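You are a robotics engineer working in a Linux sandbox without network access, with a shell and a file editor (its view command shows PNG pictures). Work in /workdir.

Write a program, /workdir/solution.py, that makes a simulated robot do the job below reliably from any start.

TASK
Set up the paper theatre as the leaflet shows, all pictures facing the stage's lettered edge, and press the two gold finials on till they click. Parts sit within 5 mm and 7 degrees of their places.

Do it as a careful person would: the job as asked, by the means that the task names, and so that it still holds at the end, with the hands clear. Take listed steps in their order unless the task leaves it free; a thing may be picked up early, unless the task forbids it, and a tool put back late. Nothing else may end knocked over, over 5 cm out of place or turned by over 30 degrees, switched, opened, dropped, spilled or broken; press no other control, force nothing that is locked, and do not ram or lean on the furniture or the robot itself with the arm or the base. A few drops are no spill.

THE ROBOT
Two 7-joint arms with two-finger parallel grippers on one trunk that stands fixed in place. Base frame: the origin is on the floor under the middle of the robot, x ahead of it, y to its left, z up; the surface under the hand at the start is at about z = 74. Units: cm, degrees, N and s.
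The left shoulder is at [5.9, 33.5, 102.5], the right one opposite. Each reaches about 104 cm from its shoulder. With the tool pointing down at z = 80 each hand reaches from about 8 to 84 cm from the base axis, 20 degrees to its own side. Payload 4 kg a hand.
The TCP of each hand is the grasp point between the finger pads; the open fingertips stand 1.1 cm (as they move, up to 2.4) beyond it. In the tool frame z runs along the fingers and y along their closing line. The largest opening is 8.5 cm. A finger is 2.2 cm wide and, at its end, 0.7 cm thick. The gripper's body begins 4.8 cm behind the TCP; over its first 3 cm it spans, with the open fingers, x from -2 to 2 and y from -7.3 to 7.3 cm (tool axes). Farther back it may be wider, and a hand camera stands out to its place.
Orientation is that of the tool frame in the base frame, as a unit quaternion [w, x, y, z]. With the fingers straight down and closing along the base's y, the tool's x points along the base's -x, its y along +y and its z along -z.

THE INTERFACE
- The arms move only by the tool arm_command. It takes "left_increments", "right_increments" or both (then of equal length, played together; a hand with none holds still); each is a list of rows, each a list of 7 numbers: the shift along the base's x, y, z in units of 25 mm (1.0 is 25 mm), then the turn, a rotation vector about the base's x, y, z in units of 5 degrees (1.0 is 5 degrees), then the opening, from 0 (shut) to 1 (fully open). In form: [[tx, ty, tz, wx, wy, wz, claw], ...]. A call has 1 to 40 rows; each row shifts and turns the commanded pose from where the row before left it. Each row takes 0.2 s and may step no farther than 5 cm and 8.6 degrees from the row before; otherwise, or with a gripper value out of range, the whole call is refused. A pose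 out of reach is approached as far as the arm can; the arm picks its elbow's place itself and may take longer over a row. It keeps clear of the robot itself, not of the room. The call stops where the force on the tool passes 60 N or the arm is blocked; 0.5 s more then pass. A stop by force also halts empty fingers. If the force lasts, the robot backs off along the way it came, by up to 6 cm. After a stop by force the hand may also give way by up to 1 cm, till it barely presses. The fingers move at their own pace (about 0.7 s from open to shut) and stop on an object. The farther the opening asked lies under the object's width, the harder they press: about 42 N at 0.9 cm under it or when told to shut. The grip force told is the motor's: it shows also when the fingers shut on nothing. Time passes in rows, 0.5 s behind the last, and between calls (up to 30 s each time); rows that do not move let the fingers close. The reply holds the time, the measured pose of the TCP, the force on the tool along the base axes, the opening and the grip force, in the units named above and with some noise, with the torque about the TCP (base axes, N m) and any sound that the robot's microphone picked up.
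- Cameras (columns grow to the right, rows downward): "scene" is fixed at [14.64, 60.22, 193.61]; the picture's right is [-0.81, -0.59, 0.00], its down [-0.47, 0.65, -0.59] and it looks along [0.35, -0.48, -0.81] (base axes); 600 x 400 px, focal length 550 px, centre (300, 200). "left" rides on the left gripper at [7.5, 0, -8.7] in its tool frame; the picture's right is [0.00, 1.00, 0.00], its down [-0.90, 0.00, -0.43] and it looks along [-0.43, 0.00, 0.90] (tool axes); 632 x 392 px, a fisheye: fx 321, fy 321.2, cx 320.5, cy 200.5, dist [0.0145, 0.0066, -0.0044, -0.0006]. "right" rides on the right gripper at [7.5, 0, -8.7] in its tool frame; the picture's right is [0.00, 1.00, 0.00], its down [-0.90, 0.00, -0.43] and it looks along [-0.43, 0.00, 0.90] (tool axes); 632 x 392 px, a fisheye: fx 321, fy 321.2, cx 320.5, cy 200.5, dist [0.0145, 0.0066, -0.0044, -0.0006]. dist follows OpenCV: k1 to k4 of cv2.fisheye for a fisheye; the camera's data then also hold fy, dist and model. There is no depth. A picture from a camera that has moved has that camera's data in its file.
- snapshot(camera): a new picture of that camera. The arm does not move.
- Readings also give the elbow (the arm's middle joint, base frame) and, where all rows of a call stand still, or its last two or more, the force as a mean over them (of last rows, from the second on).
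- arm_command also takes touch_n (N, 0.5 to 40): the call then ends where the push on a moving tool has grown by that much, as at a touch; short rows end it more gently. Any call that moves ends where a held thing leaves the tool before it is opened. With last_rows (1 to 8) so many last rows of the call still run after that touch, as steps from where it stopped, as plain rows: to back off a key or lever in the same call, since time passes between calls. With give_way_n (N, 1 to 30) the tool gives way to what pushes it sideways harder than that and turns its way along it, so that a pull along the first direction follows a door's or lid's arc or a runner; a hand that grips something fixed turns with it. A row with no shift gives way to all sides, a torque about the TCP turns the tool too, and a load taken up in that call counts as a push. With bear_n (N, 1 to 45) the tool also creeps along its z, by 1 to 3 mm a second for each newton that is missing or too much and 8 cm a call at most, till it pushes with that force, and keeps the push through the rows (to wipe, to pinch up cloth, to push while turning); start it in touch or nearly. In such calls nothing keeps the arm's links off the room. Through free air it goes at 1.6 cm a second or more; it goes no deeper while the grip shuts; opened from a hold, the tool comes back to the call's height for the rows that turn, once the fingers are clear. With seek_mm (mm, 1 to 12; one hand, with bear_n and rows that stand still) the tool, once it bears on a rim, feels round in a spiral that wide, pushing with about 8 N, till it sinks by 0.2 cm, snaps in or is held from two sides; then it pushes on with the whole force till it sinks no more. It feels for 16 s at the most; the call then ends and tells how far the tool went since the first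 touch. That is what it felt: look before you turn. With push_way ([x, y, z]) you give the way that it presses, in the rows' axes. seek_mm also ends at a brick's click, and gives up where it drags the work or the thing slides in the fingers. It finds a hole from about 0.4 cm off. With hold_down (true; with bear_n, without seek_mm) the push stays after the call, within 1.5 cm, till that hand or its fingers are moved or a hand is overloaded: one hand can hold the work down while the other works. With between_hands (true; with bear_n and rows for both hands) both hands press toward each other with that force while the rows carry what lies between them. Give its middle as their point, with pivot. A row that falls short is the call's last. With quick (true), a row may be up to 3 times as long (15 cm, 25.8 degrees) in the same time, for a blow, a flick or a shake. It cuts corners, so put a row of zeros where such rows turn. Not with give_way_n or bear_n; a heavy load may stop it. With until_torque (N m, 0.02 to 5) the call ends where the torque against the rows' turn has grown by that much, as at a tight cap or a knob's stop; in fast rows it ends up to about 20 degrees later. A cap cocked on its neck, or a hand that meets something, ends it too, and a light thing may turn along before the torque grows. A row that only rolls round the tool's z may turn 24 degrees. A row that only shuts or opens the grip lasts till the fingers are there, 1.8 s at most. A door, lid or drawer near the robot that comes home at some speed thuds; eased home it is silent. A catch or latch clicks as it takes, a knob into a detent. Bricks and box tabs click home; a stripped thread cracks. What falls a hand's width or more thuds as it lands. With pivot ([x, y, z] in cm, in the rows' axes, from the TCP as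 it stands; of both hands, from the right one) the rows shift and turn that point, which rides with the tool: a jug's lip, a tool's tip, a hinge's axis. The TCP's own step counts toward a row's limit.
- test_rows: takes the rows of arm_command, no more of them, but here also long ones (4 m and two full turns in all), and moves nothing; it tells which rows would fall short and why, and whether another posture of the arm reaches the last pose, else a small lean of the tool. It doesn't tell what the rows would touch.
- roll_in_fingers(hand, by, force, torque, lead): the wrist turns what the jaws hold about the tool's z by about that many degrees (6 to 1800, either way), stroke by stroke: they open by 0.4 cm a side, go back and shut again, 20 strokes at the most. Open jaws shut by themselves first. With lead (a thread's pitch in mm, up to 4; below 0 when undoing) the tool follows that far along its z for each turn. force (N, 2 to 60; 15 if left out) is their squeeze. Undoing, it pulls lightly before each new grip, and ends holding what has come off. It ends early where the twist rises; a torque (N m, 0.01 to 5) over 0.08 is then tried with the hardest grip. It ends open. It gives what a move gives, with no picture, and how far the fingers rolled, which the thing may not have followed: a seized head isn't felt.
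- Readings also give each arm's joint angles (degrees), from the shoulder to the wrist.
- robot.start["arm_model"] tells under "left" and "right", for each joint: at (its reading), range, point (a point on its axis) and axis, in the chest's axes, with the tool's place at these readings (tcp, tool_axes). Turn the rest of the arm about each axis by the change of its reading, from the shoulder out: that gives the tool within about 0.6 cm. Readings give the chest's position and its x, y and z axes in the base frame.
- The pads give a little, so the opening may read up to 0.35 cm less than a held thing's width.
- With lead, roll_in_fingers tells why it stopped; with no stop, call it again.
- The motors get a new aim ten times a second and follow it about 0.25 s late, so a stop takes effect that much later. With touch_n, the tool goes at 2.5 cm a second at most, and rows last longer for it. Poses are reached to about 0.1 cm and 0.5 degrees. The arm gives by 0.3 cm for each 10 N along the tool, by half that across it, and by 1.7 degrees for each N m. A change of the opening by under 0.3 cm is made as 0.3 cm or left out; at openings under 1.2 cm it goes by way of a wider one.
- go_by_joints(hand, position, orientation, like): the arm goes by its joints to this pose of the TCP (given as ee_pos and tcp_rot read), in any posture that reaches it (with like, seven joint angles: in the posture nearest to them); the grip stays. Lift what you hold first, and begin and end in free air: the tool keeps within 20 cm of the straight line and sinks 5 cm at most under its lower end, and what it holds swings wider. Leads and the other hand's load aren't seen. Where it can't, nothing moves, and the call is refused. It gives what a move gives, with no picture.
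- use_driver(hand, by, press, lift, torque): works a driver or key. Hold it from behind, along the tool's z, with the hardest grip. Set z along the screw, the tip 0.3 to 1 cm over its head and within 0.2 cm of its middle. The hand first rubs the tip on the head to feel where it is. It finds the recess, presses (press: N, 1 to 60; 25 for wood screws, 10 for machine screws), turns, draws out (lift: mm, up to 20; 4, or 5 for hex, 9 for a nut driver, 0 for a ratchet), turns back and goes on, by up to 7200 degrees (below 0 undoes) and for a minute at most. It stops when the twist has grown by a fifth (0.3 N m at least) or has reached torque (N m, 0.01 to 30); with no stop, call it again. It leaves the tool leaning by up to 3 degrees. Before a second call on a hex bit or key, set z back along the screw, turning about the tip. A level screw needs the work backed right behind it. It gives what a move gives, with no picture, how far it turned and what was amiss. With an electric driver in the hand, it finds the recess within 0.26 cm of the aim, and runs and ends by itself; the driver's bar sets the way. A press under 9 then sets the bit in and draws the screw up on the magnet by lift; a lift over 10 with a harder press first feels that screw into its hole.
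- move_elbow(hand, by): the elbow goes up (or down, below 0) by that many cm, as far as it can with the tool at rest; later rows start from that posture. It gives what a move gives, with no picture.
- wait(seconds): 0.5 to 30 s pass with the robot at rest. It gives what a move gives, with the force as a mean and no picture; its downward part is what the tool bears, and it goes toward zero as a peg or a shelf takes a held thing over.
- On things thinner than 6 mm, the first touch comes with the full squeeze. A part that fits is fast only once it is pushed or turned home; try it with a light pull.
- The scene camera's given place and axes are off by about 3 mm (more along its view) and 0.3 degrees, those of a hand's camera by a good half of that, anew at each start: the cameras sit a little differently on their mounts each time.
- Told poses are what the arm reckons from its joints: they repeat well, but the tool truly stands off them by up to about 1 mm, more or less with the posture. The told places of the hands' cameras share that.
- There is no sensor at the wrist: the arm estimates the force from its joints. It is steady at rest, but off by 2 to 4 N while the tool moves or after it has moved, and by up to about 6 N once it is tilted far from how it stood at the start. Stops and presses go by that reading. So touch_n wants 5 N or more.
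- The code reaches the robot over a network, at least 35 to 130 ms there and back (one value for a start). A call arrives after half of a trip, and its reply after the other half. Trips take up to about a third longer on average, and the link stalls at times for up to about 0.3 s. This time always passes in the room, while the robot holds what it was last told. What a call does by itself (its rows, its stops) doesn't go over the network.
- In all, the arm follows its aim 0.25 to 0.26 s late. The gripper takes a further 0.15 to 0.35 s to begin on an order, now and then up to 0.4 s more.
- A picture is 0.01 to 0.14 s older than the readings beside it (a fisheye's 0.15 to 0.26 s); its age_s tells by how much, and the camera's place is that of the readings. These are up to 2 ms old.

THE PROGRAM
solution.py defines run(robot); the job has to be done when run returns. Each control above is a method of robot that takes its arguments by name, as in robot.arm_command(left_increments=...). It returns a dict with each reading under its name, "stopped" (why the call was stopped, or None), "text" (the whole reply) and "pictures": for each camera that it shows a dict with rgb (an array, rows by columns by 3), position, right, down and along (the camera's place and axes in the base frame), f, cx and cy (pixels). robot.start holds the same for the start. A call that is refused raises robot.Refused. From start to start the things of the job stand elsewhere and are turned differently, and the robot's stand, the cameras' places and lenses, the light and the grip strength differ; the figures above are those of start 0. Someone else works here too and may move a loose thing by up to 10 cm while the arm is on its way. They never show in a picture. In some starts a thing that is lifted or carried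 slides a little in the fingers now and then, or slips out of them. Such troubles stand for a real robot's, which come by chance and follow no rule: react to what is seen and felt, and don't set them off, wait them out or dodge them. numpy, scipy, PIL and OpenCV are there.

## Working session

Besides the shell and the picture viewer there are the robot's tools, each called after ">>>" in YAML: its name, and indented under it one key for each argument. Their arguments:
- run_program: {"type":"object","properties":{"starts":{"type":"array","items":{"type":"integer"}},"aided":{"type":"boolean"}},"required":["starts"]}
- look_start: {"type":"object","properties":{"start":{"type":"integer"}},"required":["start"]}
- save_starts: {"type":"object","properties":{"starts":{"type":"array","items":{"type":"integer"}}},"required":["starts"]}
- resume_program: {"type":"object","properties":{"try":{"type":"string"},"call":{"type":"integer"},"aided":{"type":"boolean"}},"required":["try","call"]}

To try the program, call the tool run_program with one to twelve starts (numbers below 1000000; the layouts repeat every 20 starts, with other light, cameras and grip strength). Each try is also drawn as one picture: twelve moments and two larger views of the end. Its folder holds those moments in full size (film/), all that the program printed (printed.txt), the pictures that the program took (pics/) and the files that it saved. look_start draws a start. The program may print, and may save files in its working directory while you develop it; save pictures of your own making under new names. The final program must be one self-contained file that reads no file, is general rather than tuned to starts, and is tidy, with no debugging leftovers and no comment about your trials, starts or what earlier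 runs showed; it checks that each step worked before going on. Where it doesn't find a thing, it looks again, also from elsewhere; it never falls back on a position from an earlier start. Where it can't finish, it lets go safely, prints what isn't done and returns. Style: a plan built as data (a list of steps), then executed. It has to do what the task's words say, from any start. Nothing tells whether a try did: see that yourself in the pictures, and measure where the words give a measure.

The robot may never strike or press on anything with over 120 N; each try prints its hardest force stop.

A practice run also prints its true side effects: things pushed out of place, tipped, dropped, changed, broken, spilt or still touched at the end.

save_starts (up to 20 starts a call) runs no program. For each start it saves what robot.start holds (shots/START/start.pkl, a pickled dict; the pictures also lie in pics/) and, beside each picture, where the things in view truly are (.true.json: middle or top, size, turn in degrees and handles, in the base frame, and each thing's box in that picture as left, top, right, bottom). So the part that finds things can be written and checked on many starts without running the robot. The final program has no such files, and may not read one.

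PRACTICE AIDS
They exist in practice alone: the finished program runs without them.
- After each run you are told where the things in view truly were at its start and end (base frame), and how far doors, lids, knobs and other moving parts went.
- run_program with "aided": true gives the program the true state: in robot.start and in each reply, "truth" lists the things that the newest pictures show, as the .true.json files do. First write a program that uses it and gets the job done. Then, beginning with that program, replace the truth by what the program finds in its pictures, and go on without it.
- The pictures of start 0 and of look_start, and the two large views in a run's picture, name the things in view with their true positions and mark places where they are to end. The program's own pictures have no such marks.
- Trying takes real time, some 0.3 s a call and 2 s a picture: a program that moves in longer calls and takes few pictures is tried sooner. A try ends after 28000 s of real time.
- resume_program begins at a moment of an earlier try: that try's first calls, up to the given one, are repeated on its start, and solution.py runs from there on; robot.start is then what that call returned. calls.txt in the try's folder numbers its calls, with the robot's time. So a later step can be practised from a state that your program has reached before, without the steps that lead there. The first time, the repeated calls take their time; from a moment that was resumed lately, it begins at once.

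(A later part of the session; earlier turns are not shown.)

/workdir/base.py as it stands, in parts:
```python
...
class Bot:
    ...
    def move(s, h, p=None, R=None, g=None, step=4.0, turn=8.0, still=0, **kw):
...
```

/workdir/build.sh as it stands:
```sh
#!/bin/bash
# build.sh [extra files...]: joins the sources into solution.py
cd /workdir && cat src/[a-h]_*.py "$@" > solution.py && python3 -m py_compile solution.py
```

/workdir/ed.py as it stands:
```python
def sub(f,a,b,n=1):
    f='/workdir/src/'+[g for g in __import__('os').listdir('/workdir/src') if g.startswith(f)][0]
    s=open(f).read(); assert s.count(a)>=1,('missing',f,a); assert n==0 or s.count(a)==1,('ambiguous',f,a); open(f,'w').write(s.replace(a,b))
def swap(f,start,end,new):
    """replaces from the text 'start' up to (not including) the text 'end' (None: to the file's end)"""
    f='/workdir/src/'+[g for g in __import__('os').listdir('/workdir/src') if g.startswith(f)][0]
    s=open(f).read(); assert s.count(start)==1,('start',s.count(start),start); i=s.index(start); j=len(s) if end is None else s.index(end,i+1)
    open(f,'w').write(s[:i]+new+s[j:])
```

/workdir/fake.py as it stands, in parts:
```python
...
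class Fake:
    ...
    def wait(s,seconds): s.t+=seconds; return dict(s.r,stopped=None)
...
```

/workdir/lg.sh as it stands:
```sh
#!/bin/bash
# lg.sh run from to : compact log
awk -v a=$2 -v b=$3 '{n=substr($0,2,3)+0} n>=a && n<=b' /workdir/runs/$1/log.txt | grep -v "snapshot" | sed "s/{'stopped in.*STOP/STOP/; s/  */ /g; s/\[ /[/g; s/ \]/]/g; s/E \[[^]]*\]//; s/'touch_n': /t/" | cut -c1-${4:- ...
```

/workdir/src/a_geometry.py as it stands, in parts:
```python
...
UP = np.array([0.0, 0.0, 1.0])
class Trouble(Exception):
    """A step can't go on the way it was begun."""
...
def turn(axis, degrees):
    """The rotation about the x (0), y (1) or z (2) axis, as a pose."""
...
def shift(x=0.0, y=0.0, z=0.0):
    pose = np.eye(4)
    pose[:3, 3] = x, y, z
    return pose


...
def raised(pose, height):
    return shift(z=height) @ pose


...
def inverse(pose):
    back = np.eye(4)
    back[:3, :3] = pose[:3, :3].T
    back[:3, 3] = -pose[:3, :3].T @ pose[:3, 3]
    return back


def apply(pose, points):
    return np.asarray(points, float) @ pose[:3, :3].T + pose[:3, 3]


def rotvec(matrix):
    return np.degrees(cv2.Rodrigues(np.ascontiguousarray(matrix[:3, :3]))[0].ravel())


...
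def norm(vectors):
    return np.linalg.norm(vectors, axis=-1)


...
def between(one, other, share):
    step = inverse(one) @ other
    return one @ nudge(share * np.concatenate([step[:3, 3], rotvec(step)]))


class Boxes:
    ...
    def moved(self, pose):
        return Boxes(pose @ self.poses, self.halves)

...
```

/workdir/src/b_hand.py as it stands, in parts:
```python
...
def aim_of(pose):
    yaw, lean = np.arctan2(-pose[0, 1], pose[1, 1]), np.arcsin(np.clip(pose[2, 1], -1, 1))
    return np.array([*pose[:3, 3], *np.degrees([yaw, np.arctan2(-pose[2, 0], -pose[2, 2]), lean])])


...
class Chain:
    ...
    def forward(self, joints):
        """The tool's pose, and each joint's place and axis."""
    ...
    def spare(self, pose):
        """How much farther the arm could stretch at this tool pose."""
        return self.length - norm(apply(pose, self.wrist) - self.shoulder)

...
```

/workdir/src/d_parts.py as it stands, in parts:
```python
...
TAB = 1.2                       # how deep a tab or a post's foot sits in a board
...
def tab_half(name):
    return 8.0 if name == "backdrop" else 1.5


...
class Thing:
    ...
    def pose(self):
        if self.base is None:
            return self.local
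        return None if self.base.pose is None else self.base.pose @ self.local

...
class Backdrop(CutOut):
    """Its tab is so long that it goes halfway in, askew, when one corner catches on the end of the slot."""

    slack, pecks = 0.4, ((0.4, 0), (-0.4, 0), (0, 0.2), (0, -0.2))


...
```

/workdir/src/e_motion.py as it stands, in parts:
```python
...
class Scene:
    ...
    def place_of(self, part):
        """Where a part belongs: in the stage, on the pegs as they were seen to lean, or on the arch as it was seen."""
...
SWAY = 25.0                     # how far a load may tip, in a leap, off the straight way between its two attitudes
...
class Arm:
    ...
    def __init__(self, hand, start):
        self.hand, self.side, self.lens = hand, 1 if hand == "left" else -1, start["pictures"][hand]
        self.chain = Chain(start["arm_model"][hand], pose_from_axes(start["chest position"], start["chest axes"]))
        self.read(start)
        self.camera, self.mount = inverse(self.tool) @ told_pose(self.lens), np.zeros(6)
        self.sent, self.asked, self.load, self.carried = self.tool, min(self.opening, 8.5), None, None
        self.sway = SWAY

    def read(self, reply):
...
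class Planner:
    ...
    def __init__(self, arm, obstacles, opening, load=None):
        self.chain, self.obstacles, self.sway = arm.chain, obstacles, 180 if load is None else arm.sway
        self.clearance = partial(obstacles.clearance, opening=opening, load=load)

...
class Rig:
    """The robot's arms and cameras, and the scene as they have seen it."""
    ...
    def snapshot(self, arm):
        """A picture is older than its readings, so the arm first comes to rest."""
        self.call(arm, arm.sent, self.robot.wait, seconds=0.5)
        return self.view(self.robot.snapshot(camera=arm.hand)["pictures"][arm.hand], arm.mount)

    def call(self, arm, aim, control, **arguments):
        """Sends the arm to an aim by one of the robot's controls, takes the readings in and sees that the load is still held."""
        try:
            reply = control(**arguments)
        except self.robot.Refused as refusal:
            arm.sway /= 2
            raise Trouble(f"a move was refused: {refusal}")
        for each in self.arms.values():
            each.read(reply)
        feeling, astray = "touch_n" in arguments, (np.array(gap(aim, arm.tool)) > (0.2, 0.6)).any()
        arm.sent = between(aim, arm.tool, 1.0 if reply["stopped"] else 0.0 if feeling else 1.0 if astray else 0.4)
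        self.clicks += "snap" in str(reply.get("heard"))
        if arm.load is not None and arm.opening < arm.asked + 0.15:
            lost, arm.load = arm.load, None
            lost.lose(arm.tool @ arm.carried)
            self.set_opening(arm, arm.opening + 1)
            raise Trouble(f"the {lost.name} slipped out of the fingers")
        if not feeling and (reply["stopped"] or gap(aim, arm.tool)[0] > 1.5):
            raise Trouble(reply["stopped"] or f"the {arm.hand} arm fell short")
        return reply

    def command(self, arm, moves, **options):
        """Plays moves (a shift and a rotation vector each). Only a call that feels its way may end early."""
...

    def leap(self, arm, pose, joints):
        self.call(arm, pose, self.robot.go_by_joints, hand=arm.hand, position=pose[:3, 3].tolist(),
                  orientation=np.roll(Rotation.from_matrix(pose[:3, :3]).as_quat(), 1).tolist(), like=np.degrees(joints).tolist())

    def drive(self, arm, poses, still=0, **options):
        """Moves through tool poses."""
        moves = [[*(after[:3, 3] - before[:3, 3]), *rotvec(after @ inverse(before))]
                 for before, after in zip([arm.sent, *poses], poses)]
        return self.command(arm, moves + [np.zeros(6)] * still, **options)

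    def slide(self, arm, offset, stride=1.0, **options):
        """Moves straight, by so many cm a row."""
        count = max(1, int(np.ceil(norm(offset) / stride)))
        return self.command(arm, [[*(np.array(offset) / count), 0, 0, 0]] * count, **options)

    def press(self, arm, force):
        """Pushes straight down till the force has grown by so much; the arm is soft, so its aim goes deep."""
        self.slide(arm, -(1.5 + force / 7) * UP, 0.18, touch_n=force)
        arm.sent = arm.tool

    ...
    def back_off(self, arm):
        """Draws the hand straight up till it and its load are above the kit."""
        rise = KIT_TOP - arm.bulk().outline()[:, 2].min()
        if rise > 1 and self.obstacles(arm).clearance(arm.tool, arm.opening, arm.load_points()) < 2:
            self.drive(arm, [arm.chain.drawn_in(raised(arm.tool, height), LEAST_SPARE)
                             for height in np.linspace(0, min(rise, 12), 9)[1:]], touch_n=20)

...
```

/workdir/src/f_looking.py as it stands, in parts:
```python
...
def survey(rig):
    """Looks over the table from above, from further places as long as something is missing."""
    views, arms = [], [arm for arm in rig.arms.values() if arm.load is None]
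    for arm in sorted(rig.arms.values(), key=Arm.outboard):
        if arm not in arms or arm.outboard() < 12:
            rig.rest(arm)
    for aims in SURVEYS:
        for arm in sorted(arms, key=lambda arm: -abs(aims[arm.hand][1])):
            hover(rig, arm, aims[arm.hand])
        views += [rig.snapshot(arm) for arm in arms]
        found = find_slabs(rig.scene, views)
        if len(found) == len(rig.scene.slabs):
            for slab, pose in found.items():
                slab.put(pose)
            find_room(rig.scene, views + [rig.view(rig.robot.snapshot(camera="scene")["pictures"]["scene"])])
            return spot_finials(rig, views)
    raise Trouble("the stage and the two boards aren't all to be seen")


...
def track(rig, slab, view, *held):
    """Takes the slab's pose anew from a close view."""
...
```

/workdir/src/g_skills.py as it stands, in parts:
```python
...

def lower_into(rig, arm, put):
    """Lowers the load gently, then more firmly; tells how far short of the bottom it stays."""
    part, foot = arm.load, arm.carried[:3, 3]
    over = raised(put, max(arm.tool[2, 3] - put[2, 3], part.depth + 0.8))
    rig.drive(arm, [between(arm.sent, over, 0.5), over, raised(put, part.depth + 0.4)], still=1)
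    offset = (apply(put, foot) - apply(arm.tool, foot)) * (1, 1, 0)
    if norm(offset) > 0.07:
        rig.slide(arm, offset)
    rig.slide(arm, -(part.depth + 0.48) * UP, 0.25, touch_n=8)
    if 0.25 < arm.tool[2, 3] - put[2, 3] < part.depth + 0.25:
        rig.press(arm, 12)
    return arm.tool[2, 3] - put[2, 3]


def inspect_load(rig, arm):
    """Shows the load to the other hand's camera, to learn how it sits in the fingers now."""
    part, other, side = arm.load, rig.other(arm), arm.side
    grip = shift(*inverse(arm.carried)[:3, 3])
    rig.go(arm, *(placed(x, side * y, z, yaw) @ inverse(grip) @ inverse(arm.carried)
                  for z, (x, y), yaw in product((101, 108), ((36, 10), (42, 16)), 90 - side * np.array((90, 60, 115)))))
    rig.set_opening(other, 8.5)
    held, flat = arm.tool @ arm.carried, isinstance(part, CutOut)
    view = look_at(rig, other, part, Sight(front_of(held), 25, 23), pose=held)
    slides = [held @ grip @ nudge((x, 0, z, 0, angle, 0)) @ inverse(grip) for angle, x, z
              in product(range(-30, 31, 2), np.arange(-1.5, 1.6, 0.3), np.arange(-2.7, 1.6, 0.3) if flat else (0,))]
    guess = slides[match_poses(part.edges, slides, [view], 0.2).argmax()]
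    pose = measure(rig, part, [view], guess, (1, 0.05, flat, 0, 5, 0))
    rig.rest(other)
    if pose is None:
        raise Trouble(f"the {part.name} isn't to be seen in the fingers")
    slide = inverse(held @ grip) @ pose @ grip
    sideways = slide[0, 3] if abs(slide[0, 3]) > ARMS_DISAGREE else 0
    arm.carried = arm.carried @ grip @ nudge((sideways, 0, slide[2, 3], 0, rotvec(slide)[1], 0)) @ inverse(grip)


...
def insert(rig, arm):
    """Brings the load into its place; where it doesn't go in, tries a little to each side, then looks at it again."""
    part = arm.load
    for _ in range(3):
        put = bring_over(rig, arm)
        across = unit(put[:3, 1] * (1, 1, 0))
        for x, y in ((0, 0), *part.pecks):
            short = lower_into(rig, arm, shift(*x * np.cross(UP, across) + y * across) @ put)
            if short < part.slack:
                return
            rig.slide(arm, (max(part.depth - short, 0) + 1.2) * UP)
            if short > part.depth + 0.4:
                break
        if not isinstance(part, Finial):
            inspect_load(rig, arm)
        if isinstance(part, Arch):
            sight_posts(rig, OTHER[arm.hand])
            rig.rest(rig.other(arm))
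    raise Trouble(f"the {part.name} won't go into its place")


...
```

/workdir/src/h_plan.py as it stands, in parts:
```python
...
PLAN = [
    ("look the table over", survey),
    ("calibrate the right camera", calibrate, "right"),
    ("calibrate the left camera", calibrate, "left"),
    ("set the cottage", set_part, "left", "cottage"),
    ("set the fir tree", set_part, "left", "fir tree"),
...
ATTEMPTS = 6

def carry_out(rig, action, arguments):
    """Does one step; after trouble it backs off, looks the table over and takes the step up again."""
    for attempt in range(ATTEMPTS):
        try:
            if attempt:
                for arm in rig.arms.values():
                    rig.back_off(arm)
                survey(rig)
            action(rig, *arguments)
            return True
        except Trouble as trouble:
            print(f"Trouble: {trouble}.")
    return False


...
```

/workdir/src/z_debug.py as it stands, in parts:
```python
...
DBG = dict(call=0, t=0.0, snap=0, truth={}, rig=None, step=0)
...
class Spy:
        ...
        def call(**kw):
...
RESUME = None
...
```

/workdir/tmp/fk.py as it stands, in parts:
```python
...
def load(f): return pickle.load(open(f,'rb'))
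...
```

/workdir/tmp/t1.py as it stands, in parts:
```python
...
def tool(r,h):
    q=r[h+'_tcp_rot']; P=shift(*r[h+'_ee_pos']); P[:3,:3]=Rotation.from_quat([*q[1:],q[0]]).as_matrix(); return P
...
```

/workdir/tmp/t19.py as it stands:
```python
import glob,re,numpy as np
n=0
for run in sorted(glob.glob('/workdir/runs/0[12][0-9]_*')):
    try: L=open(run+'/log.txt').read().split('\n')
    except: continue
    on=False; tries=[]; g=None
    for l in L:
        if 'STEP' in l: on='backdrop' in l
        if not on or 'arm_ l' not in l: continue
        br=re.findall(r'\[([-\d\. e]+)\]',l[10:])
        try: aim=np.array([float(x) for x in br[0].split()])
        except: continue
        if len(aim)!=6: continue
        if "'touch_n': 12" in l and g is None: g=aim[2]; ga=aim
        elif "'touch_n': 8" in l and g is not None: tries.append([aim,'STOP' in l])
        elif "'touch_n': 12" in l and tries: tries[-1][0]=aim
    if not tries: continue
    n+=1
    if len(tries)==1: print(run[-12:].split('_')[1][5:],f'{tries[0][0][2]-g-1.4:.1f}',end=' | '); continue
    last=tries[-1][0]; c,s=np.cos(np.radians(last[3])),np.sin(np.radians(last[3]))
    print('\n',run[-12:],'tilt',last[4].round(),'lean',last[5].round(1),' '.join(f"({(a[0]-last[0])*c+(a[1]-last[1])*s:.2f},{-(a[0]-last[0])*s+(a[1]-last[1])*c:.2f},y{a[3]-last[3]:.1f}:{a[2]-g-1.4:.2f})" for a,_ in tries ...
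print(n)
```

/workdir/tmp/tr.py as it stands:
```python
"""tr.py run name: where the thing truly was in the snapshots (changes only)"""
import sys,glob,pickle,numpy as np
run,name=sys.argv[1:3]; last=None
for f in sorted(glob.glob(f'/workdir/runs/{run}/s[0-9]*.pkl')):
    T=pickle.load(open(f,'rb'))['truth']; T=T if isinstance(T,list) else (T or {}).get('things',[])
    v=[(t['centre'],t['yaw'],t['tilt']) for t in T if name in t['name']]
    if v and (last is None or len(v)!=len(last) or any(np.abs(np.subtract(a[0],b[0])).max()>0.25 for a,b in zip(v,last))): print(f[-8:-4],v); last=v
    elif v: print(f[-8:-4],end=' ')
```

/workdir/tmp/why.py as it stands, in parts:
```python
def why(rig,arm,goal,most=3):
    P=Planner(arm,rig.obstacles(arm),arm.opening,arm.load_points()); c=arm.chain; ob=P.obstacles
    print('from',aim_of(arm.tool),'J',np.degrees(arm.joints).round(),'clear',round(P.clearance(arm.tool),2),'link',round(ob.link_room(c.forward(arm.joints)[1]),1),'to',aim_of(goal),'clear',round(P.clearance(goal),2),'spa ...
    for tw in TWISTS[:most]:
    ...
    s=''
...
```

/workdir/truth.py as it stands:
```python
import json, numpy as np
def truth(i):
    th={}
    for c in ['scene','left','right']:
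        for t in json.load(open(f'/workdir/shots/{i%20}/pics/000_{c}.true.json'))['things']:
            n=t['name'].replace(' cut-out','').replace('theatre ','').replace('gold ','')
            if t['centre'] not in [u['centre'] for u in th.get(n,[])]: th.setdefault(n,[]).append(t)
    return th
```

```bash
cd /workdir; cat mkres.py
python3 mkres.py 027_start145 120 6; cat > tmp/exp.py <<'EOF'

def run(robot):
    DBG['call'] = RESUME['call']
    rig = Rig(Spy(robot)); arm = rig.arms['left']; part = arm.load; scene = rig.scene
    view = rig.snapshot(arm)
    track(rig, scene.stage, view, part.boxes.moved(arm.tool @ arm.carried))
    put = scene.place_of(part) @ inverse(arm.carried)
    S = scene.stage.pose[:3, :3]
    def read():
        rep = rig.robot.wait(seconds=0.5)
        for a in rig.arms.values(): a.read(rep)
        return S.T @ np.array(rep['left_wrist_force']), S.T @ np.array(rep['left_moment'])
    for dx, dy, dyaw in ((0, 0, 0), (0.35, 0, 0), (-0.35, 0, 0), (0, 0, 0.5), (0, 0, -0.5)):
        p = shift(*S @ (dx, dy, 0)) @ put @ turn(2, -dyaw)
        rig.drive(arm, [raised(p, 2.2), raised(p, 1.6)], still=1)
        F0, M0 = read()
        print('trial', dx, dy, dyaw)
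        for k in range(9):
            rig.command(arm, [[0, 0, -0.2, 0, 0, 0]], touch_n=30) if k else rig.command(arm, [[0, 0, -0.3, 0, 0, 0]], touch_n=30)
            F, M = read()
            foot = inverse(scene.place_of(part)) @ arm.tool @ arm.carried
            print(f'  aim {1.3 - 0.2 * k:.1f}', foot[:3, 3], rotvec(foot).round(1), 'F', (F - F0).round(1), 'M', (M - M0).round(2))
            if (F - F0)[2] > 14: break
        rig.drive(arm, [raised(arm.sent, 1.5), raised(p, 2.2)], still=1)
EOF
./build.sh src/z_debug.py tmp/res.py tmp/exp.py
```

```text
"""mkres.py run call [step] : writes tmp/res.py, the program's state at that call"""
import sys,pickle,base64,glob,zlib,numpy as np
run,c=sys.argv[1:3]
f=glob.glob(f'/workdir/runs/{run}/step*_c{int(c):04d}.pkl')
st=pickle.load(open(f[0],'rb')) if f else pickle.load(open(f'/workdir/runs/{run}/s{int(c):04d}.pkl','rb'))['state']
if len(sys.argv)>3: st['step']=int(sys.argv[3])
first=pickle.load(open(f'/workdir/runs/{run}/first.pkl','rb')); first.pop('truth',None)
for p in first['pictures'].values(): p['rgb']=np.zeros_like(p['rgb'])
st['first']=first
open('/workdir/tmp/res.py','w').write(f"\nRESUME = pickle.loads(zlib.decompress(base64.b64decode({base64.b64encode(zlib.compress(pickle.dumps(st,2)))!r})))\n")
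print('step',st['step'],'call',st['call'])
step 6 call 120
```

>>> resume_program:
  try: "027_start145"
  call: 120
  aided: true

```text
start 145: the program ran to its end; ended at 360 s after 105 calls; force stops 0; side effects: th sky is still touched; picture: runs/028_start145/film.png
truly, at the start (base frame, cm): theatre stage middle [55.3, -0.9, 75.5], turned 18.0 degrees; sky backdrop cut-out middle [74.5, 30.7, 82.6], turned -90.0 degrees; apple tree cut-out middle [74.6, -25.8, 80.7], turned -93.0 degrees; cottage cut-out middle [66.5, 24.2, 79.5], turned -90.0 degrees; fir tree cut-out middle [66.5, 35.2, 80.8], turned -90.0 degrees; pink flower cut-out middle [66.3, -25.3, 78.9], turned -93.0 degrees; sunflower cut-out middle [59.5, 33.6, 78.9], turned -90.0 degrees; tulip cut-out middle [59.6, 23.1, 78.8], turned -90.0 degrees; toadstool cut-out middle [52.5, 26.6, 77.2], turned -90.0 degrees; snail cut-out middle [57.8, -24.9, 77.1], turned -93.0 degrees; theatre post middle [75.8, -34.9, 83.9], turned -93.0 degrees; theatre post middle [68.8, -34.5, 83.9], turned -93.0 degrees; theatre arch middle [64.9, -42.1, 79.1], turned 177.0 degrees; gold finial middle [71.5, -28.1, 76.6], turned -44.0 degrees; gold finial middle [61.4, -34.9, 76.6], turned -135.0 degrees; slotted scenery board middle [63.5, 30.7, 74.8], turned -90.0 degrees
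truly, at the end (base frame, cm): theatre stage middle [55.3, -0.9, 75.5], turned 18.0 degrees; sky backdrop cut-out middle [53.3, 7.1, 86.2], turned 17.0 degrees; apple tree cut-out middle [47.1, 1.0, 82.1], turned 18.0 degrees; cottage cut-out middle [54.0, 3.3, 80.9], turned 18.0 degrees; fir tree cut-out middle [60.9, 5.4, 82.2], turned 18.0 degrees; pink flower cut-out middle [66.3, -25.3, 78.9], turned -93.0 degrees; sunflower cut-out middle [59.5, 33.6, 78.9], turned -90.0 degrees; tulip cut-out middle [59.6, 23.1, 78.8], turned -90.0 degrees; toadstool cut-out middle [52.5, 26.6, 77.2], turned -90.0 degrees; snail cut-out middle [57.8, -24.9, 77.1], turned -93.0 degrees; theatre post middle [75.8, -34.9, 83.9], turned -93.0 degrees; theatre post middle [68.8, -34.5, 83.9], turned -93.0 degrees; theatre arch middle [64.9, -42.1, 79.1], turned 177.0 degrees; gold finial middle [71.5, -28.1, 76.6], turned -44.0 degrees; gold finial middle [61.4, -34.9, 76.6], turned -135.0 degrees; slotted scenery board middle [63.5, 30.7, 74.8], turned -90.0 degrees
.02 -0.13]
  aim -0.3 [ 0.42 -0.16  0.62] [-0.1 -0.4 -0.1] F [-2.8 -0.3 17. ] M [ 0.45  0.02 -0.13]
trial -0.35 0 0
  aim 1.3 [-0.26 -0.05  1.28] [-0.1 -0.3  0. ] F [ 0.  -0.3  0.2] M [ 0.03  0.01 -0.04]
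  aim 1.1 [-0.34 -0.05  1.11] [-0.1 -0.3  0. ] F [-0.2 -0.4  0.2] M [ 0.02 -0.05 -0.06]
  aim 0.9 [-0.32 -0.04  0.91] [-0.1 -0.3  0. ] F [-0.4 -0.3  0.1] M [ 0.02 -0.1   0.  ]
  aim 0.7 [-0.32 -0.08  0.75] [-0.1 -0.3  0. ] F [-0.2 -0.6 -0.5] M [ 0.11 -0.07  0.03]
  aim 0.5 [-0.3  -0.08  0.59] [-0.1 -0.3  0. ] F [ 0.2 -0.5  1.9] M [0.04 0.06 0.08]
  aim 0.3 [-0.31 -0.09  0.58] [-0.1 -0.3  0. ] F [-0.4  0.   5.5] M [0.06 0.06 0.06]
  aim 0.1 [-0.31 -0.11  0.58] [-0.2 -0.2  0. ] F [-0.1  0.   8.4] M [0.07 0.11 0.06]
  aim -0.1 [-0.31 -0.12  0.58] [-0.2 -0.2  0. ] F [-0.6  0.3 11.5] M [0.09 0.13 0.07]
  aim -0.3 [-0.28 -0.13  0.58] [-0.1 -0.4  0. ] F [-1.3  0.6 14.7] M [0.15 0.12 0.07]
trial 0 0 0.5
  aim 1.3 [-0.06 -0.06  1.3 ] [-0.1  0.2  0.5] F [0.1 1.  0.9] M [ 0.07 -0.05  0.05]
  aim 1.1 [-0.06 -0.08  1.1 ] [-0.2  0.2  0.5] F [-0.2  1.   1. ] M [-0.   -0.1   0.05]
  aim 0.9 [-0.03 -0.09  0.89] [-0.2  0.2  0.5] F [-0.   1.6  0.8] M [-0.11 -0.18  0.03]
  aim 0.7 [-0.03 -0.11  0.67] [-0.2  0.1  0.5] F [-0.1  1.2  1.5] M [-0.06 -0.17  0.01]
  aim 0.5 [-0.07 -0.13  0.65] [-0.1 -0.   0.5] F [-1.3  1.6  4.7] M [ 0.05 -0.2  -0.08]
  aim 0.3 [-0.04 -0.14  0.64] [-0.1 -0.1  0.5] F [-2.3  2.   6.4] M [ 0.03 -0.22 -0.06]
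  aim 0.1 [-0.02 -0.17  0.61] [-0.2 -0.2  0.5] F [-3.6  2.   9.3] M [ 0.12 -0.33 -0.13]
  aim -0.1 [-0.01 -0.16  0.61] [-0.2 -0.2  0.5] F [-3.4  2.1 12.4] M [ 0.13 -0.27 -0.13]
  aim -0.3 [ 0.01 -0.18  0.6 ] [-0.2 -0.2  0.5] F [-3.8  2.5 15.5] M [ 0.18 -0.22 -0.12]
trial 0 0 -0.5
  aim 1.3 [ 0.   -0.06  1.3 ] [-0.1 -0.1 -0.3] F [-0.8 -0.5 -1. ] M [-0.07 -0.07  0.08]
  aim 1.1 [ 0.02 -0.08  1.04] [-0.1 -0.1 -0.3] F [-1.  -0.4 -0.6] M [-0.06 -0.16  0.11]
  aim 0.9 [ 0.02 -0.1   0.92] [-0.1 -0.1 -0.3] F [-1.2 -0.1 -0.7] M [-0.13 -0.22  0.11]
  aim 0.7 [ 0.02 -0.1   0.7 ] [-0.1 -0.1 -0.3] F [-0.   0.9 -1.8] M [-0.2  -0.05  0.16]
  aim 0.5 [ 0.01 -0.12  0.6 ] [-0.1 -0.1 -0.3] F [-0.1  1.4  1.6] M [-0.16  0.01  0.2 ]
  aim 0.3 [ 0.01 -0.1   0.6 ] [-0.1 -0.1 -0.3] F [0.1 1.3 3.8] M [-0.17  0.04  0.2 ]
  aim 0.1 [ 0.02 -0.17  0.6 ] [-0.1 -0.1 -0.3] F [-0.9  1.5  7.4] M [-0.02  0.13  0.19]
  aim -0.1 [ 0.05 -0.14  0.6 ] [-0.1 -0.3 -0.3] F [-0.8  1.7 10.4] M [0.   0.17 0.19]
  aim -0.3 [ 0.11 -0.17  0.58] [-0.1 -0.4 -0.3] F [-1.5  2.  13.4] M [0.07 0.16 0.19]
```

```bash
cd /workdir; head -21 runs/028_start145/printed.txt; cat > tmp/exp.py <<'EOF'

def run(robot):
    DBG['call'] = RESUME['call']
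    rig = Rig(Spy(robot)); arm = rig.arms['left']; part = arm.load; scene = rig.scene
    view = rig.snapshot(arm)
    track(rig, scene.stage, view, part.boxes.moved(arm.tool @ arm.carried))
    put = scene.place_of(part) @ inverse(arm.carried)
    S = scene.stage.pose[:3, :3]
    out = open('scan.txt', 'w')
    for dy in (-0.12, -0.06, 0, 0.06, 0.12, 0.18, 0.24):
        line = f'dy {dy}: '
        for dx in (-0.5, -0.25, 0, 0.25, 0.5):
            p = shift(*S @ (dx, dy, 0)) @ put
            rig.drive(arm, [raised(p, 1.9), raised(p, 1.5)], still=1)
            rig.slide(arm, -1.6 * UP, 0.25, touch_n=5)
            foot = inverse(scene.place_of(part)) @ arm.tool @ arm.carried
            line += '({:.2f} {:.2f} {:.2f}) '.format(*foot[:3, 3])
            rig.slide(arm, (1.7 - foot[2, 3]) * UP)
        out.write(line + '\n'); out.flush()
EOF
./build.sh src/z_debug.py tmp/res.py tmp/exp.py
```

```text
trial 0 0 0
  aim 1.3 [-0.01  0.02  1.3 ] [ 0.   0.1 -0.1] F [ 0.1 -0.1  0.8] M [-0.05  0.04  0.08]
  aim 1.1 [ 0.01 -0.03  1.13] [-0.1  0.1 -0.1] F [-0.1 -1.   1.2] M [ 0.06 -0.03  0.12]
  aim 0.9 [-0.06 -0.04  1.  ] [-0.1  0.1 -0.1] F [-1.8 -1.2  4.2] M [ 0.04 -0.    0.11]
  aim 0.7 [-0.06 -0.1   0.96] [-0.1 -0.1 -0.1] F [-2.4 -1.   6.5] M [0.19 0.01 0.07]
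  aim 0.5 [-0.1  -0.13  0.93] [-0.1 -0.1 -0.1] F [-3.6 -0.7  8.5] M [0.23 0.02 0.09]
  aim 0.3 [-0.26 -0.14  0.83] [-0.1  0.1 -0.2] F [-5.7 -0.4 10.5] M [0.25 0.17 0.12]
  aim 0.1 [-0.37 -0.14  0.75] [ 0.   0.2 -0.2] F [-7.7  0.3 12.4] M [0.25 0.19 0.15]
  aim -0.1 [-0.49 -0.2   0.66] [ 0.   0.3 -0.2] F [-9.1  0.6 14.2] M [0.33 0.23 0.17]
trial 0.35 0 0
  aim 1.3 [0.37 0.   1.28] [-0.  -0.1  0. ] F [-0.1 -0.4  0.8] M [0.03 0.1  0.04]
  aim 1.1 [ 0.37 -0.03  1.11] [-0.  -0.1  0. ] F [-0.6 -0.5  1. ] M [ 0.07 -0.05 -0.01]
  aim 0.9 [ 0.4  -0.02  0.94] [ 0.1 -0.3  0. ] F [-1.6 -1.   4.1] M [ 0.2  -0.17 -0.04]
  aim 0.7 [ 0.42 -0.04  0.9 ] [ 0.  -0.5  0. ] F [-1.3 -1.3  5.7] M [ 0.28 -0.23 -0.05]
  aim 0.5 [ 0.48 -0.07  0.67] [-0.1 -0.5  0. ] F [-1.4 -1.   5.5] M [ 0.18 -0.25 -0.09]
  aim 0.3 [ 0.43 -0.07  0.62] [-0.1 -0.5 -0.1] F [-2.5 -0.9  8.4] M [ 0.24 -0.15 -0.08]
  aim 0.1 [ 0.41 -0.1   0.62] [ 0.  -0.4 -0.1] F [-2.3 -0.7 10.9] M [ 0.36 -0.07 -0.13]
  aim -0.1 [ 0.41 -0.13  0.62] [-0.1 -0.4  0. ] F [-2.3 -0.6 13.9] M [ 0.39 -0.02 -0.13]
  aim -0.3 [ 0.42 -0.16  0.62] [-0.1 -0.4 -0.1] F [-2.8 -0.3 17. ] M [ 0.45  0.02 -0.13]
trial -0.35 0 0
  aim 1.3 [-0.26 -0.05  1.28] [-0.1 -0.3  0. ] F [ 0.  -0.3  0.2] M [ 0.03  0.01 -0.04]
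```

>>> resume_program:
  try: "027_start145"
  call: 120
  aided: true

```text
start 145: the program ran to its end; ended at 388 s after 107 calls; force stops 0; side effects: th sky is still touched; picture: runs/029_start145/film.png
truly, at the start (base frame, cm): theatre stage middle [55.3, -0.9, 75.5], turned 18.0 degrees; sky backdrop cut-out middle [74.5, 30.7, 82.6], turned -90.0 degrees; apple tree cut-out middle [74.6, -25.8, 80.7], turned -93.0 degrees; cottage cut-out middle [66.5, 24.2, 79.5], turned -90.0 degrees; fir tree cut-out middle [66.5, 35.2, 80.8], turned -90.0 degrees; pink flower cut-out middle [66.3, -25.3, 78.9], turned -93.0 degrees; sunflower cut-out middle [59.5, 33.6, 78.9], turned -90.0 degrees; tulip cut-out middle [59.6, 23.1, 78.8], turned -90.0 degrees; toadstool cut-out middle [52.5, 26.6, 77.2], turned -90.0 degrees; snail cut-out middle [57.8, -24.9, 77.1], turned -93.0 degrees; theatre post middle [75.8, -34.9, 83.9], turned -93.0 degrees; theatre post middle [68.8, -34.5, 83.9], turned -93.0 degrees; theatre arch middle [64.9, -42.1, 79.1], turned 177.0 degrees; gold finial middle [71.5, -28.1, 76.6], turned -44.0 degrees; gold finial middle [61.4, -34.9, 76.6], turned -135.0 degrees; slotted scenery board middle [63.5, 30.7, 74.8], turned -90.0 degrees
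truly, at the end (base frame, cm): theatre stage middle [55.3, -0.9, 75.5], turned 18.0 degrees; sky backdrop cut-out middle [53.5, 7.4, 85.8], turned 18.0 degrees; apple tree cut-out middle [47.1, 1.0, 82.1], turned 18.0 degrees; cottage cut-out middle [54.0, 3.3, 80.9], turned 18.0 degrees; fir tree cut-out middle [60.9, 5.4, 82.2], turned 18.0 degrees; pink flower cut-out middle [66.3, -25.3, 78.9], turned -93.0 degrees; sunflower cut-out middle [59.5, 33.6, 78.9], turned -90.0 degrees; tulip cut-out middle [59.6, 23.1, 78.8], turned -90.0 degrees; toadstool cut-out middle [52.5, 26.6, 77.2], turned -90.0 degrees; snail cut-out middle [57.8, -24.9, 77.1], turned -93.0 degrees; theatre post middle [75.8, -34.9, 83.9], turned -93.0 degrees; theatre post middle [68.8, -34.5, 83.9], turned -93.0 degrees; theatre arch middle [64.9, -42.1, 79.1], turned 177.0 degrees; gold finial middle [71.5, -28.1, 76.6], turned -44.0 degrees; gold finial middle [61.4, -34.9, 76.6], turned -135.0 degrees; slotted scenery board middle [63.5, 30.7, 74.8], turned -90.0 degrees
```

```bash
cd /workdir; cat runs/029_start145/scan.txt
```

```text
dy -0.12: (-0.38 -0.08 1.01) (-0.24 -0.16 0.01) (-0.11 -0.14 0.94) (0.26 -0.13 1.16) (0.56 -0.17 1.16) 
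dy -0.06: (-0.38 -0.04 0.11) (-0.28 -0.16 0.87) (0.15 -0.07 0.99) (0.31 -0.07 1.00) (0.48 -0.07 0.94) 
dy 0: (-0.61 -0.04 0.62) (-0.18 -0.10 0.80) (-0.01 -0.06 0.79) (0.18 -0.03 0.72) (0.37 -0.06 0.64) 
dy 0.06: (-0.53 -0.04 0.61) (-0.23 -0.01 0.63) (-0.01 0.10 1.12) (0.26 0.04 1.11) (0.50 0.02 1.15) 
dy 0.12: (-0.49 0.21 1.11) (-0.30 -0.02 -0.09) (-0.03 0.09 1.11) (0.17 0.09 1.11) (0.69 0.17 1.10) 
dy 0.18: (-0.52 0.13 1.10) (-0.21 0.13 1.10) (-0.03 0.21 1.10) (0.26 0.21 1.10) (0.47 0.21 1.09) 
dy 0.24: (-0.51 0.12 1.09) (-0.17 0.18 1.09) (-0.09 0.29 1.11) (0.20 0.26 1.10) (0.68 0.25 1.08) 
```

```bash
cd /workdir; cat > tmp/e.py <<'EOF'
from ed import *
swap('g', 'def lower_into(', 'def inspect_load(', '''def line_up(rig, arm, put):
    """Brings the load's foot exactly over where it is at this tool pose, just clear of the place's rim."""
    part, foot = arm.load, arm.carried[:3, 3]
    over = raised(put, max(arm.tool[2, 3] - put[2, 3], part.depth + 0.8))
    rig.drive(arm, [between(arm.sent, over, 0.5), over, raised(put, part.depth + 0.4)], still=1)
    offset = (apply(put, foot) - apply(arm.tool, foot)) * (1, 1, 0)
    if norm(offset) > 0.07:
        rig.slide(arm, offset)


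def lower_straight(rig, arm, put):
    """Lowers the load gently, then more firmly; tells how far short of the bottom it stays."""
    line_up(rig, arm, put)
    rig.slide(arm, -(arm.load.depth + 0.48) * UP, 0.25, touch_n=8)
    if 0.25 < arm.tool[2, 3] - put[2, 3] < arm.load.depth + 0.25:
        rig.press(arm, 12)
    return arm.tool[2, 3] - put[2, 3]


def lower_corner_first(rig, arm, put):
    """A long tab jams when set in level, so one corner goes in and along to the slot's end before the other comes down."""
    def tipped(side, angle, inward, height):
        corner = arm.carried @ shift(side * tab_half(arm.load.name))
        return put @ corner @ shift(-side * inward, 0, height) @ turn(1, side * angle) @ inverse(corner)

    stations = np.array([(3.5, 0.8, 0.45), (3.5, -0.35, 0.45), (0, -0.35, 0.45), (0, 0, -0.08)])
    side = max((1, -1), key=lambda side: arm.chain.spare(tipped(side, *stations[0])))
    entry = tipped(side, *stations[0, :2], 0)
    line_up(rig, arm, entry)
    if rig.slide(arm, (stations[0, 2] - TAB - 0.4) * UP, 0.2, touch_n=6)["stopped"]:
        return arm.tool[2, 3] - entry[2, 3]
    rig.drive(arm, [tipped(side, *station) for start, end in pairwise(stations) for station in np.linspace(start, end, 6)[1:]],
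              touch_n=12)
    return arm.tool[2, 3] - put[2, 3]


''')
sub('g', '''    part = arm.load
    for _ in range(3):
        put = bring_over''', '''    part = arm.load
    lower = lower_corner_first if isinstance(part, Backdrop) else lower_straight
    for _ in range(3):
        put = bring_over''')
sub('g', 'short = lower_into(rig', 'short = lower(rig')
sub('d', '''    """Its tab is so long that it goes halfway in, askew, when one corner catches on the end of the slot."""

    slack, pecks = 0.4, ((0.4, 0), (-0.4, 0), (0, 0.2), (0, -0.2))''', '''    """Its tab is so long that it goes halfway in, askew, when one corner catches on the end of the slot."""

    slack, pecks = 0.4, ((0, 0.16), (0, -0.16))''')
EOF
PYTHONPATH=$PYTHONPATH:/workdir python3 tmp/e.py; cat > tmp/exp.py <<'EOF'

def run(robot):
    DBG['call'] = RESUME['call']
    rig = Rig(Spy(robot)); arm = rig.arms['left']; part = arm.load; scene = rig.scene
    view = rig.snapshot(arm)
    track(rig, scene.stage, view, part.boxes.moved(arm.tool @ arm.carried))
    put = scene.place_of(part) @ inverse(arm.carried)
    S = scene.stage.pose[:3, :3]
    out = open('scan.txt', 'w')
    for dx in (0, -0.3, -0.6, 0.1, -0.75):
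        line = f'dx {dx}: '
        for dy in (-0.08, 0, -0.16, 0.1, -0.08, -0.25, -0.08):
            p = shift(*S @ (dx, dy, 0)) @ put
            short = lower_corner_first(rig, arm, p)
            line += f'({dy} {short:.2f} {aim_of(arm.tool)[4]:.1f}) '
            rig.slide(arm, (max(part.depth - short, 0) + 1.2) * UP)
        out.write(line + '\n'); out.flush()
EOF
./build.sh src/z_debug.py tmp/res.py tmp/exp.py
```

```text
(no output)
```

>>> resume_program:
  try: "027_start145"
  call: 120
  aided: true

```text
start 145: the program ran to its end; ended at 526 s after 151 calls; force stops 0; side effects: th sky is still touched; picture: runs/030_start145/film.png
truly, at the start (base frame, cm): theatre stage middle [55.3, -0.9, 75.5], turned 18.0 degrees; sky backdrop cut-out middle [74.5, 30.7, 82.6], turned -90.0 degrees; apple tree cut-out middle [74.6, -25.8, 80.7], turned -93.0 degrees; cottage cut-out middle [66.5, 24.2, 79.5], turned -90.0 degrees; fir tree cut-out middle [66.5, 35.2, 80.8], turned -90.0 degrees; pink flower cut-out middle [66.3, -25.3, 78.9], turned -93.0 degrees; sunflower cut-out middle [59.5, 33.6, 78.9], turned -90.0 degrees; tulip cut-out middle [59.6, 23.1, 78.8], turned -90.0 degrees; toadstool cut-out middle [52.5, 26.6, 77.2], turned -90.0 degrees; snail cut-out middle [57.8, -24.9, 77.1], turned -93.0 degrees; theatre post middle [75.8, -34.9, 83.9], turned -93.0 degrees; theatre post middle [68.8, -34.5, 83.9], turned -93.0 degrees; theatre arch middle [64.9, -42.1, 79.1], turned 177.0 degrees; gold finial middle [71.5, -28.1, 76.6], turned -44.0 degrees; gold finial middle [61.4, -34.9, 76.6], turned -135.0 degrees; slotted scenery board middle [63.5, 30.7, 74.8], turned -90.0 degrees
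truly, at the end (base frame, cm): theatre stage middle [55.3, -0.9, 75.5], turned 18.0 degrees; sky backdrop cut-out middle [52.5, 6.8, 86.6], turned 18.0 degrees; apple tree cut-out middle [47.1, 1.0, 82.1], turned 18.0 degrees; cottage cut-out middle [54.0, 3.3, 80.9], turned 18.0 degrees; fir tree cut-out middle [60.9, 5.4, 82.2], turned 18.0 degrees; pink flower cut-out middle [66.3, -25.3, 78.9], turned -93.0 degrees; sunflower cut-out middle [59.5, 33.6, 78.9], turned -90.0 degrees; tulip cut-out middle [59.6, 23.1, 78.8], turned -90.0 degrees; toadstool cut-out middle [52.5, 26.6, 77.2], turned -90.0 degrees; snail cut-out middle [57.8, -24.9, 77.1], turned -93.0 degrees; theatre post middle [75.8, -34.9, 83.9], turned -93.0 degrees; theatre post middle [68.8, -34.5, 83.9], turned -93.0 degrees; theatre arch middle [64.9, -42.1, 79.1], turned 177.0 degrees; gold finial middle [71.5, -28.1, 76.6], turned -44.0 degrees; gold finial middle [61.4, -34.9, 76.6], turned -135.0 degrees; slotted scenery board middle [63.5, 30.7, 74.8], turned -90.0 degrees
```

```bash
cd /workdir; cat runs/030_start145/scan.txt; ./lg.sh 030_start145 121 136 150
```

```text
dx 0: (-0.08 0.03 0.5) (0 0.01 0.1) (-0.16 0.02 0.3) (0.1 0.05 0.3) (-0.08 0.02 0.5) (-0.25 1.15 -3.4) (-0.08 0.03 -0.1) 
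dx -0.3: (-0.08 0.01 0.2) (0 0.02 0.1) (-0.16 0.04 0.2) (0.1 1.10 -3.5) (-0.08 0.01 -0.0) (-0.25 1.08 -3.5) (-0.08 0.06 0.2) 
dx -0.6: (-0.08 0.07 0.1) (0 0.07 0.2) (-0.16 0.04 0.3) (0.1 1.13 -3.4) (-0.08 0.04 0.2) (-0.25 1.13 -3.8) (-0.08 -0.01 0.3) 
dx 0.1: (-0.08 0.68 -0.1) (0 0.44 -0.3) (-0.16 0.46 -0.2) (0.1 0.45 -0.1) (-0.08 0.43 -0.4) (-0.25 1.37 -3.6) (-0.08 0.44 -0.5) 
dx -0.75: (-0.08 0.02 0.2) (0 0.01 0.1) (-0.16 0.01 0.1) (0.1 1.08 -3.7) (-0.08 -0.01 0.3) (-0.25 0.02 -0.1) (-0.08 -0.02 0.1) 
[122 256] fit track slab share 0.98 n 199 moved [0.11 0.25 0.] [0. 0. 0.46] at [55.35 -0.79 77.] 17.6 
[123 258] arm_ l 4 [52.87 6.93 92.23 -162.51 -3.71 -0.01] F [-1. 1. -0.1] op 0.29 21.8  
[124 260] arm_ l 6 {t6} [52.86 6.91 91.06 -162.51 -3.71 -0.01] F [-0.7 0.7 1.1] op 0.29 21.5  
[125 263] arm_ l 15 {t12} [52.85 6.88 90.21 -162.28 0.45 -0.07] F [-4.1 -0.9 3.5] op 0.29 21.9  
[126 265] arm_ l 3 [52.98 6.87 92.52 -162.28 -0.21 0.15] F [0.8 0.4 -0.2] op 0.29 22.5  
[127 266] arm_ l 4 [52.88 6.96 92.19 -162.17 -3.47 0.08] F [-1.1 1. 1.2] op 0.29 22.1  
[128 268] arm_ l 6 {t6} [52.85 6.94 91.15 -162.17 -3.47 0.08] F [-1.6 -0.6 1.2] op 0.29 22.7  
[129 272] arm_ l 15 {t12} [52.82 6.9 90.19 -162.51 0.1 -0.13] F [-4.4 -1.4 2.1] op 0.29 22.6  
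[130 273] arm_ l 3 [52.92 7.01 92.53 -162.39 -0.28 -0.3] F [-1.9 0.3 -1.6] op 0.29 21.8  
[131 274] arm_ l 4 [52.97 6.81 92.2 -162.4 -3.56 0.2] F [-2. 0.1 1.] op 0.29 22.1  
[132 275] arm_ l 1 [52.9 6.89 92.28 -162.4 -3.56 0.2] F [-1.6 -0.1 0.] op 0.29 21.8  
[133 277] arm_ l 6 {t6} [52.8 6.89 91.1 -162.4 -3.56 0.2] F [0.2 0.2 -0.1] op 0.29 22.0  
[134 280] arm_ l 15 {t12} [52.88 6.72 90.2 -162.51 0.31 -0.28] F [-4.4 0.3 3.3] op 0.29 22.0  
[135 282] arm_ l 3 [52.99 6.77 92.48 -162.51 -0.02 -0.11] F [-1.3 1.5 -1.1] op 0.29 22.2  
[136 283] arm_ l 4 [52.85 7.04 92.15 -162.39 -3.6 -0.02] F [-1.2 0.1 0.8] op 0.29 22.2  
```

```bash
cd /workdir; grep -n "class Trouble" -B2 -A8 src/*.py | head -30; cat > tmp/e.py <<'EOF'
from ed import *
sub('g', "[(3.5, 0.8, 0.45), (3.5, -0.35, 0.45), (0, -0.35, 0.45), (0, 0, -0.08)]", "[(3.5, 0.9, 0.45), (3.5, -0.55, 0.45), (0, -0.55, 0.45), (0, 0, -0.08)]")
sub('e', "        self.sway = SWAY\n", "")
sub('e', "180 if load is None else arm.sway", "180 if load is None else SWAY")
sub('e', '''            arm.sway /= 2
            raise Trouble(f"a move was refused: {refusal}")''', '''            raise Declined(f"a move was refused: {refusal}")''')
swap('e', '    def leap(self, arm, pose, joints):', '    def drive(', '''    def leap(self, arm, pose, joints, halvings=3):
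        """Goes by the joints; where the robot finds no way so far, it is given the same way in halves."""
        try:
            self.call(arm, pose, self.robot.go_by_joints, hand=arm.hand, position=pose[:3, 3].tolist(),
                      orientation=np.roll(Rotation.from_matrix(pose[:3, :3]).as_quat(), 1).tolist(),
                      like=np.degrees(joints).tolist())
        except Declined:
            if not halvings:
                raise
            middle = (arm.joints + joints) / 2
            self.leap(arm, arm.chain.forward(middle)[0], middle, halvings - 1)
            self.leap(arm, pose, joints, halvings - 1)

''')
sub('f', '''    """Looks over the table from above, from further places as long as something is missing."""
    views, arms = [], [arm for arm in rig.arms.values() if arm.load is None]
''', '''    """Looks over the table from above, from further places as long as something is missing.

    While a part is held, only the free hand looks, and only the stage is needed.
    """
    views, arms = [], [arm for arm in rig.arms.values() if arm.load is None]
    needed = rig.scene.slabs if len(arms) == 2 else [rig.scene.stage]
''')
sub('f', "if len(found) == len(rig.scene.slabs):", "if all(slab in found for slab in needed):")
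EOF
PYTHONPATH=$PYTHONPATH:/workdir python3 tmp/e.py; grep -n "sway" fake.py tmp/fk.py tmp/why.py
```

```text
src/a_geometry.py-20-
src/a_geometry.py-21-
src/a_geometry.py:22:class Trouble(Exception):
src/a_geometry.py-23-    """A step can't go on the way it was begun."""
src/a_geometry.py-24-
src/a_geometry.py-25-
src/a_geometry.py-26-class Unseen(Trouble):
src/a_geometry.py-27-    """A thing can't be seen from the side that was asked for."""
src/a_geometry.py-28-
src/a_geometry.py-29-
src/a_geometry.py-30-# ---------------------------------------------------------------- geometry
```

```bash
cd /workdir; cat > tmp/e.py <<'EOF'
from ed import *
sub('a', '''    """A thing can't be seen from the side that was asked for."""
''', '''    """A thing can't be seen from the side that was asked for."""


class Declined(Trouble):
    """The robot has refused a move."""
''')
swap('h', 'def carry_out(', 'def run(', '''def recover(rig):
    for arm in rig.arms.values():
        rig.back_off(arm)
    survey(rig)


def succeeds(rig, action, *arguments):
    try:
        action(rig, *arguments)
    except Trouble as trouble:
        print(f"Trouble: {trouble}.")
        return False
    return True


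def carry_out(rig, step):
    """Does one step; after trouble it backs off, looks the table over and takes the step up again."""
    for _ in range(ATTEMPTS):
        if succeeds(rig, *step):
            return True
        succeeds(rig, recover)
    return False


''')
swap('h', 'def run(', None, '''def run(robot):
    rig = Rig(robot)
    for index, (_, *step) in enumerate(PLAN):
        if not carry_out(rig, step):
            succeeds(rig, clear_hands)
            print(f"Not done: {'; '.join(words for words, *_ in PLAN[index:-1])}.")
            return
    print("The theatre is set up.")
''')
EOF
PYTHONPATH=$PYTHONPATH:/workdir python3 tmp/e.py; ./build.sh src/z_debug.py; ./lg.sh 027_start135 76 100 175 | grep -v "measure_fallen\|gold_balls\|measure_finial\|can't get" | head -40; python3 tmp/tr.py 027_start135 stage | cut -c1-20,200-400 | tail -4
```

```text
[76 160] arm_ l 17 [56.75 -11.57 88.03 -171.05 0.12 0.11] F [1.4 0.5 0.3] op 0.3 32.6  
[78 161] fit track slab share 0.88 n 163 moved [-0.02 0. 0.] [0. 0. 0.02] at [63.18 -6.2 77.] -171.0 
[79 162] arm_ l 4 [56.76 -11.62 87.44 -171.05 0.13 0.22] F [1.1 0.4 0.1] op 0.3 32.2  
[80 164] arm_ l 7 {t8} [56.74 -11.62 86.93 -171.05 0.12 0.11] F [0.8 0.7 0.9] op 0.3 33.3  STOP stopped in row 6 (left hand): the force on the tool changed by as much as was a
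[81 166] arm_ l 18 {t12} [56.73 -11.61 86.67 -171.05 0.11 -0.12] F [-0.7 2.4 1.4] op 0.3 32.8  STOP stopped in row 8 (left hand): the force on the tool changed by as much as w
[82 167] arm_ l 2 [56.69 -11.72 88.18 -171.05 0.13 0.22] F [-0.6 0.9 -0.3] op 0.3 33.5  
[83 169] arm_ l 4 [56.8 -11.84 87.33 -171.05 0.13 0.22] F [0.1 0.6 0.5] op 0.3 33.1  
[84 170] arm_ l 7 {t8} [56.77 -11.83 86.94 -171.05 0.13 0.22] F [-0.1 0.8 0.7] op 0.3 33.0  STOP stopped in row 6 (left hand): the force on the tool changed by as much as was 
[85 172] arm_ l 18 {t12} [56.76 -11.87 86.94 -171.05 0.12 0.11] F [-0.5 1.6 1.2] op 0.3 33.0  STOP stopped in row 7 (left hand): the force on the tool changed by as much as wa
[86 173] arm_ l 2 [56.77 -11.83 88.24 -171.05 0.13 0.22] F [-0.1 0.7 -0.5] op 0.3 32.6  
[87 175] arm_ l 4 [56.71 -11.4 87.45 -171.05 -0.24 -0.1] F [0.6 0.9 0.2] op 0.3 32.9  
[88 176] arm_ l 1 [56.7 -11.4 87.42 -171.05 -0.24 -0.1] F [0.3 1.1 0.1] op 0.3 32.5  
[89 178] arm_ l 7 {t8} [56.63 -11.46 85.73 -171.05 -0.22 0.13] F [0.3 -1.1 1.6] op 0.27 33.2  
[90 179] arm_ l 1 [56.65 -11.41 85.7 -171.05 -0.14 -0.33] F [0.4 0.9 0.5] op 1.48 0.1  
[90 179] TROUBLE the fir tree isn't seen in its place
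[91 219] go_b l 0 J [-15. 6. -4. 99. 0. 74. 131.] [40.02 40.02 105.01 60.26 -0.06 -0.1] F [1.8 1. -0.5] op 1.48 0.0  
[92 221] arm_ r 10 [52.04 -19. 103.99 -0.1 5.04 0.35] F [-0.1 -0.6 -0.1] op 8.51 0.0  
[93 224] arm_ l 10 [52.02 16.94 104.01 -0.22 5.16 0.12] F [0.4 1.3 0.5] op 1.48 0.0  
[94 226] arm_ l 1 [51.99 16.98 103.99 -0.22 5.16 0.12] F [0.7 1.2 0.6] op 8.47 0.2  
[99 228] STEP 4 set_part left fir tree cpu 204
[100 234] arm_ l 10 [40.02 39.96 104.99 60.26 0. 0.] F [1.1 0.6 0.3] op 8.47 0.0  
0007 [([63.2, -6.1, 
0009 0010 0014 0017 
0098 0099 0103 0106  0295 0298 0304 0312 0317 0320 0328 0359 0366 0369 0372 0376 0379 0382 0386 0389 0392 0396 0399 0402 0406 0409 0412 
```

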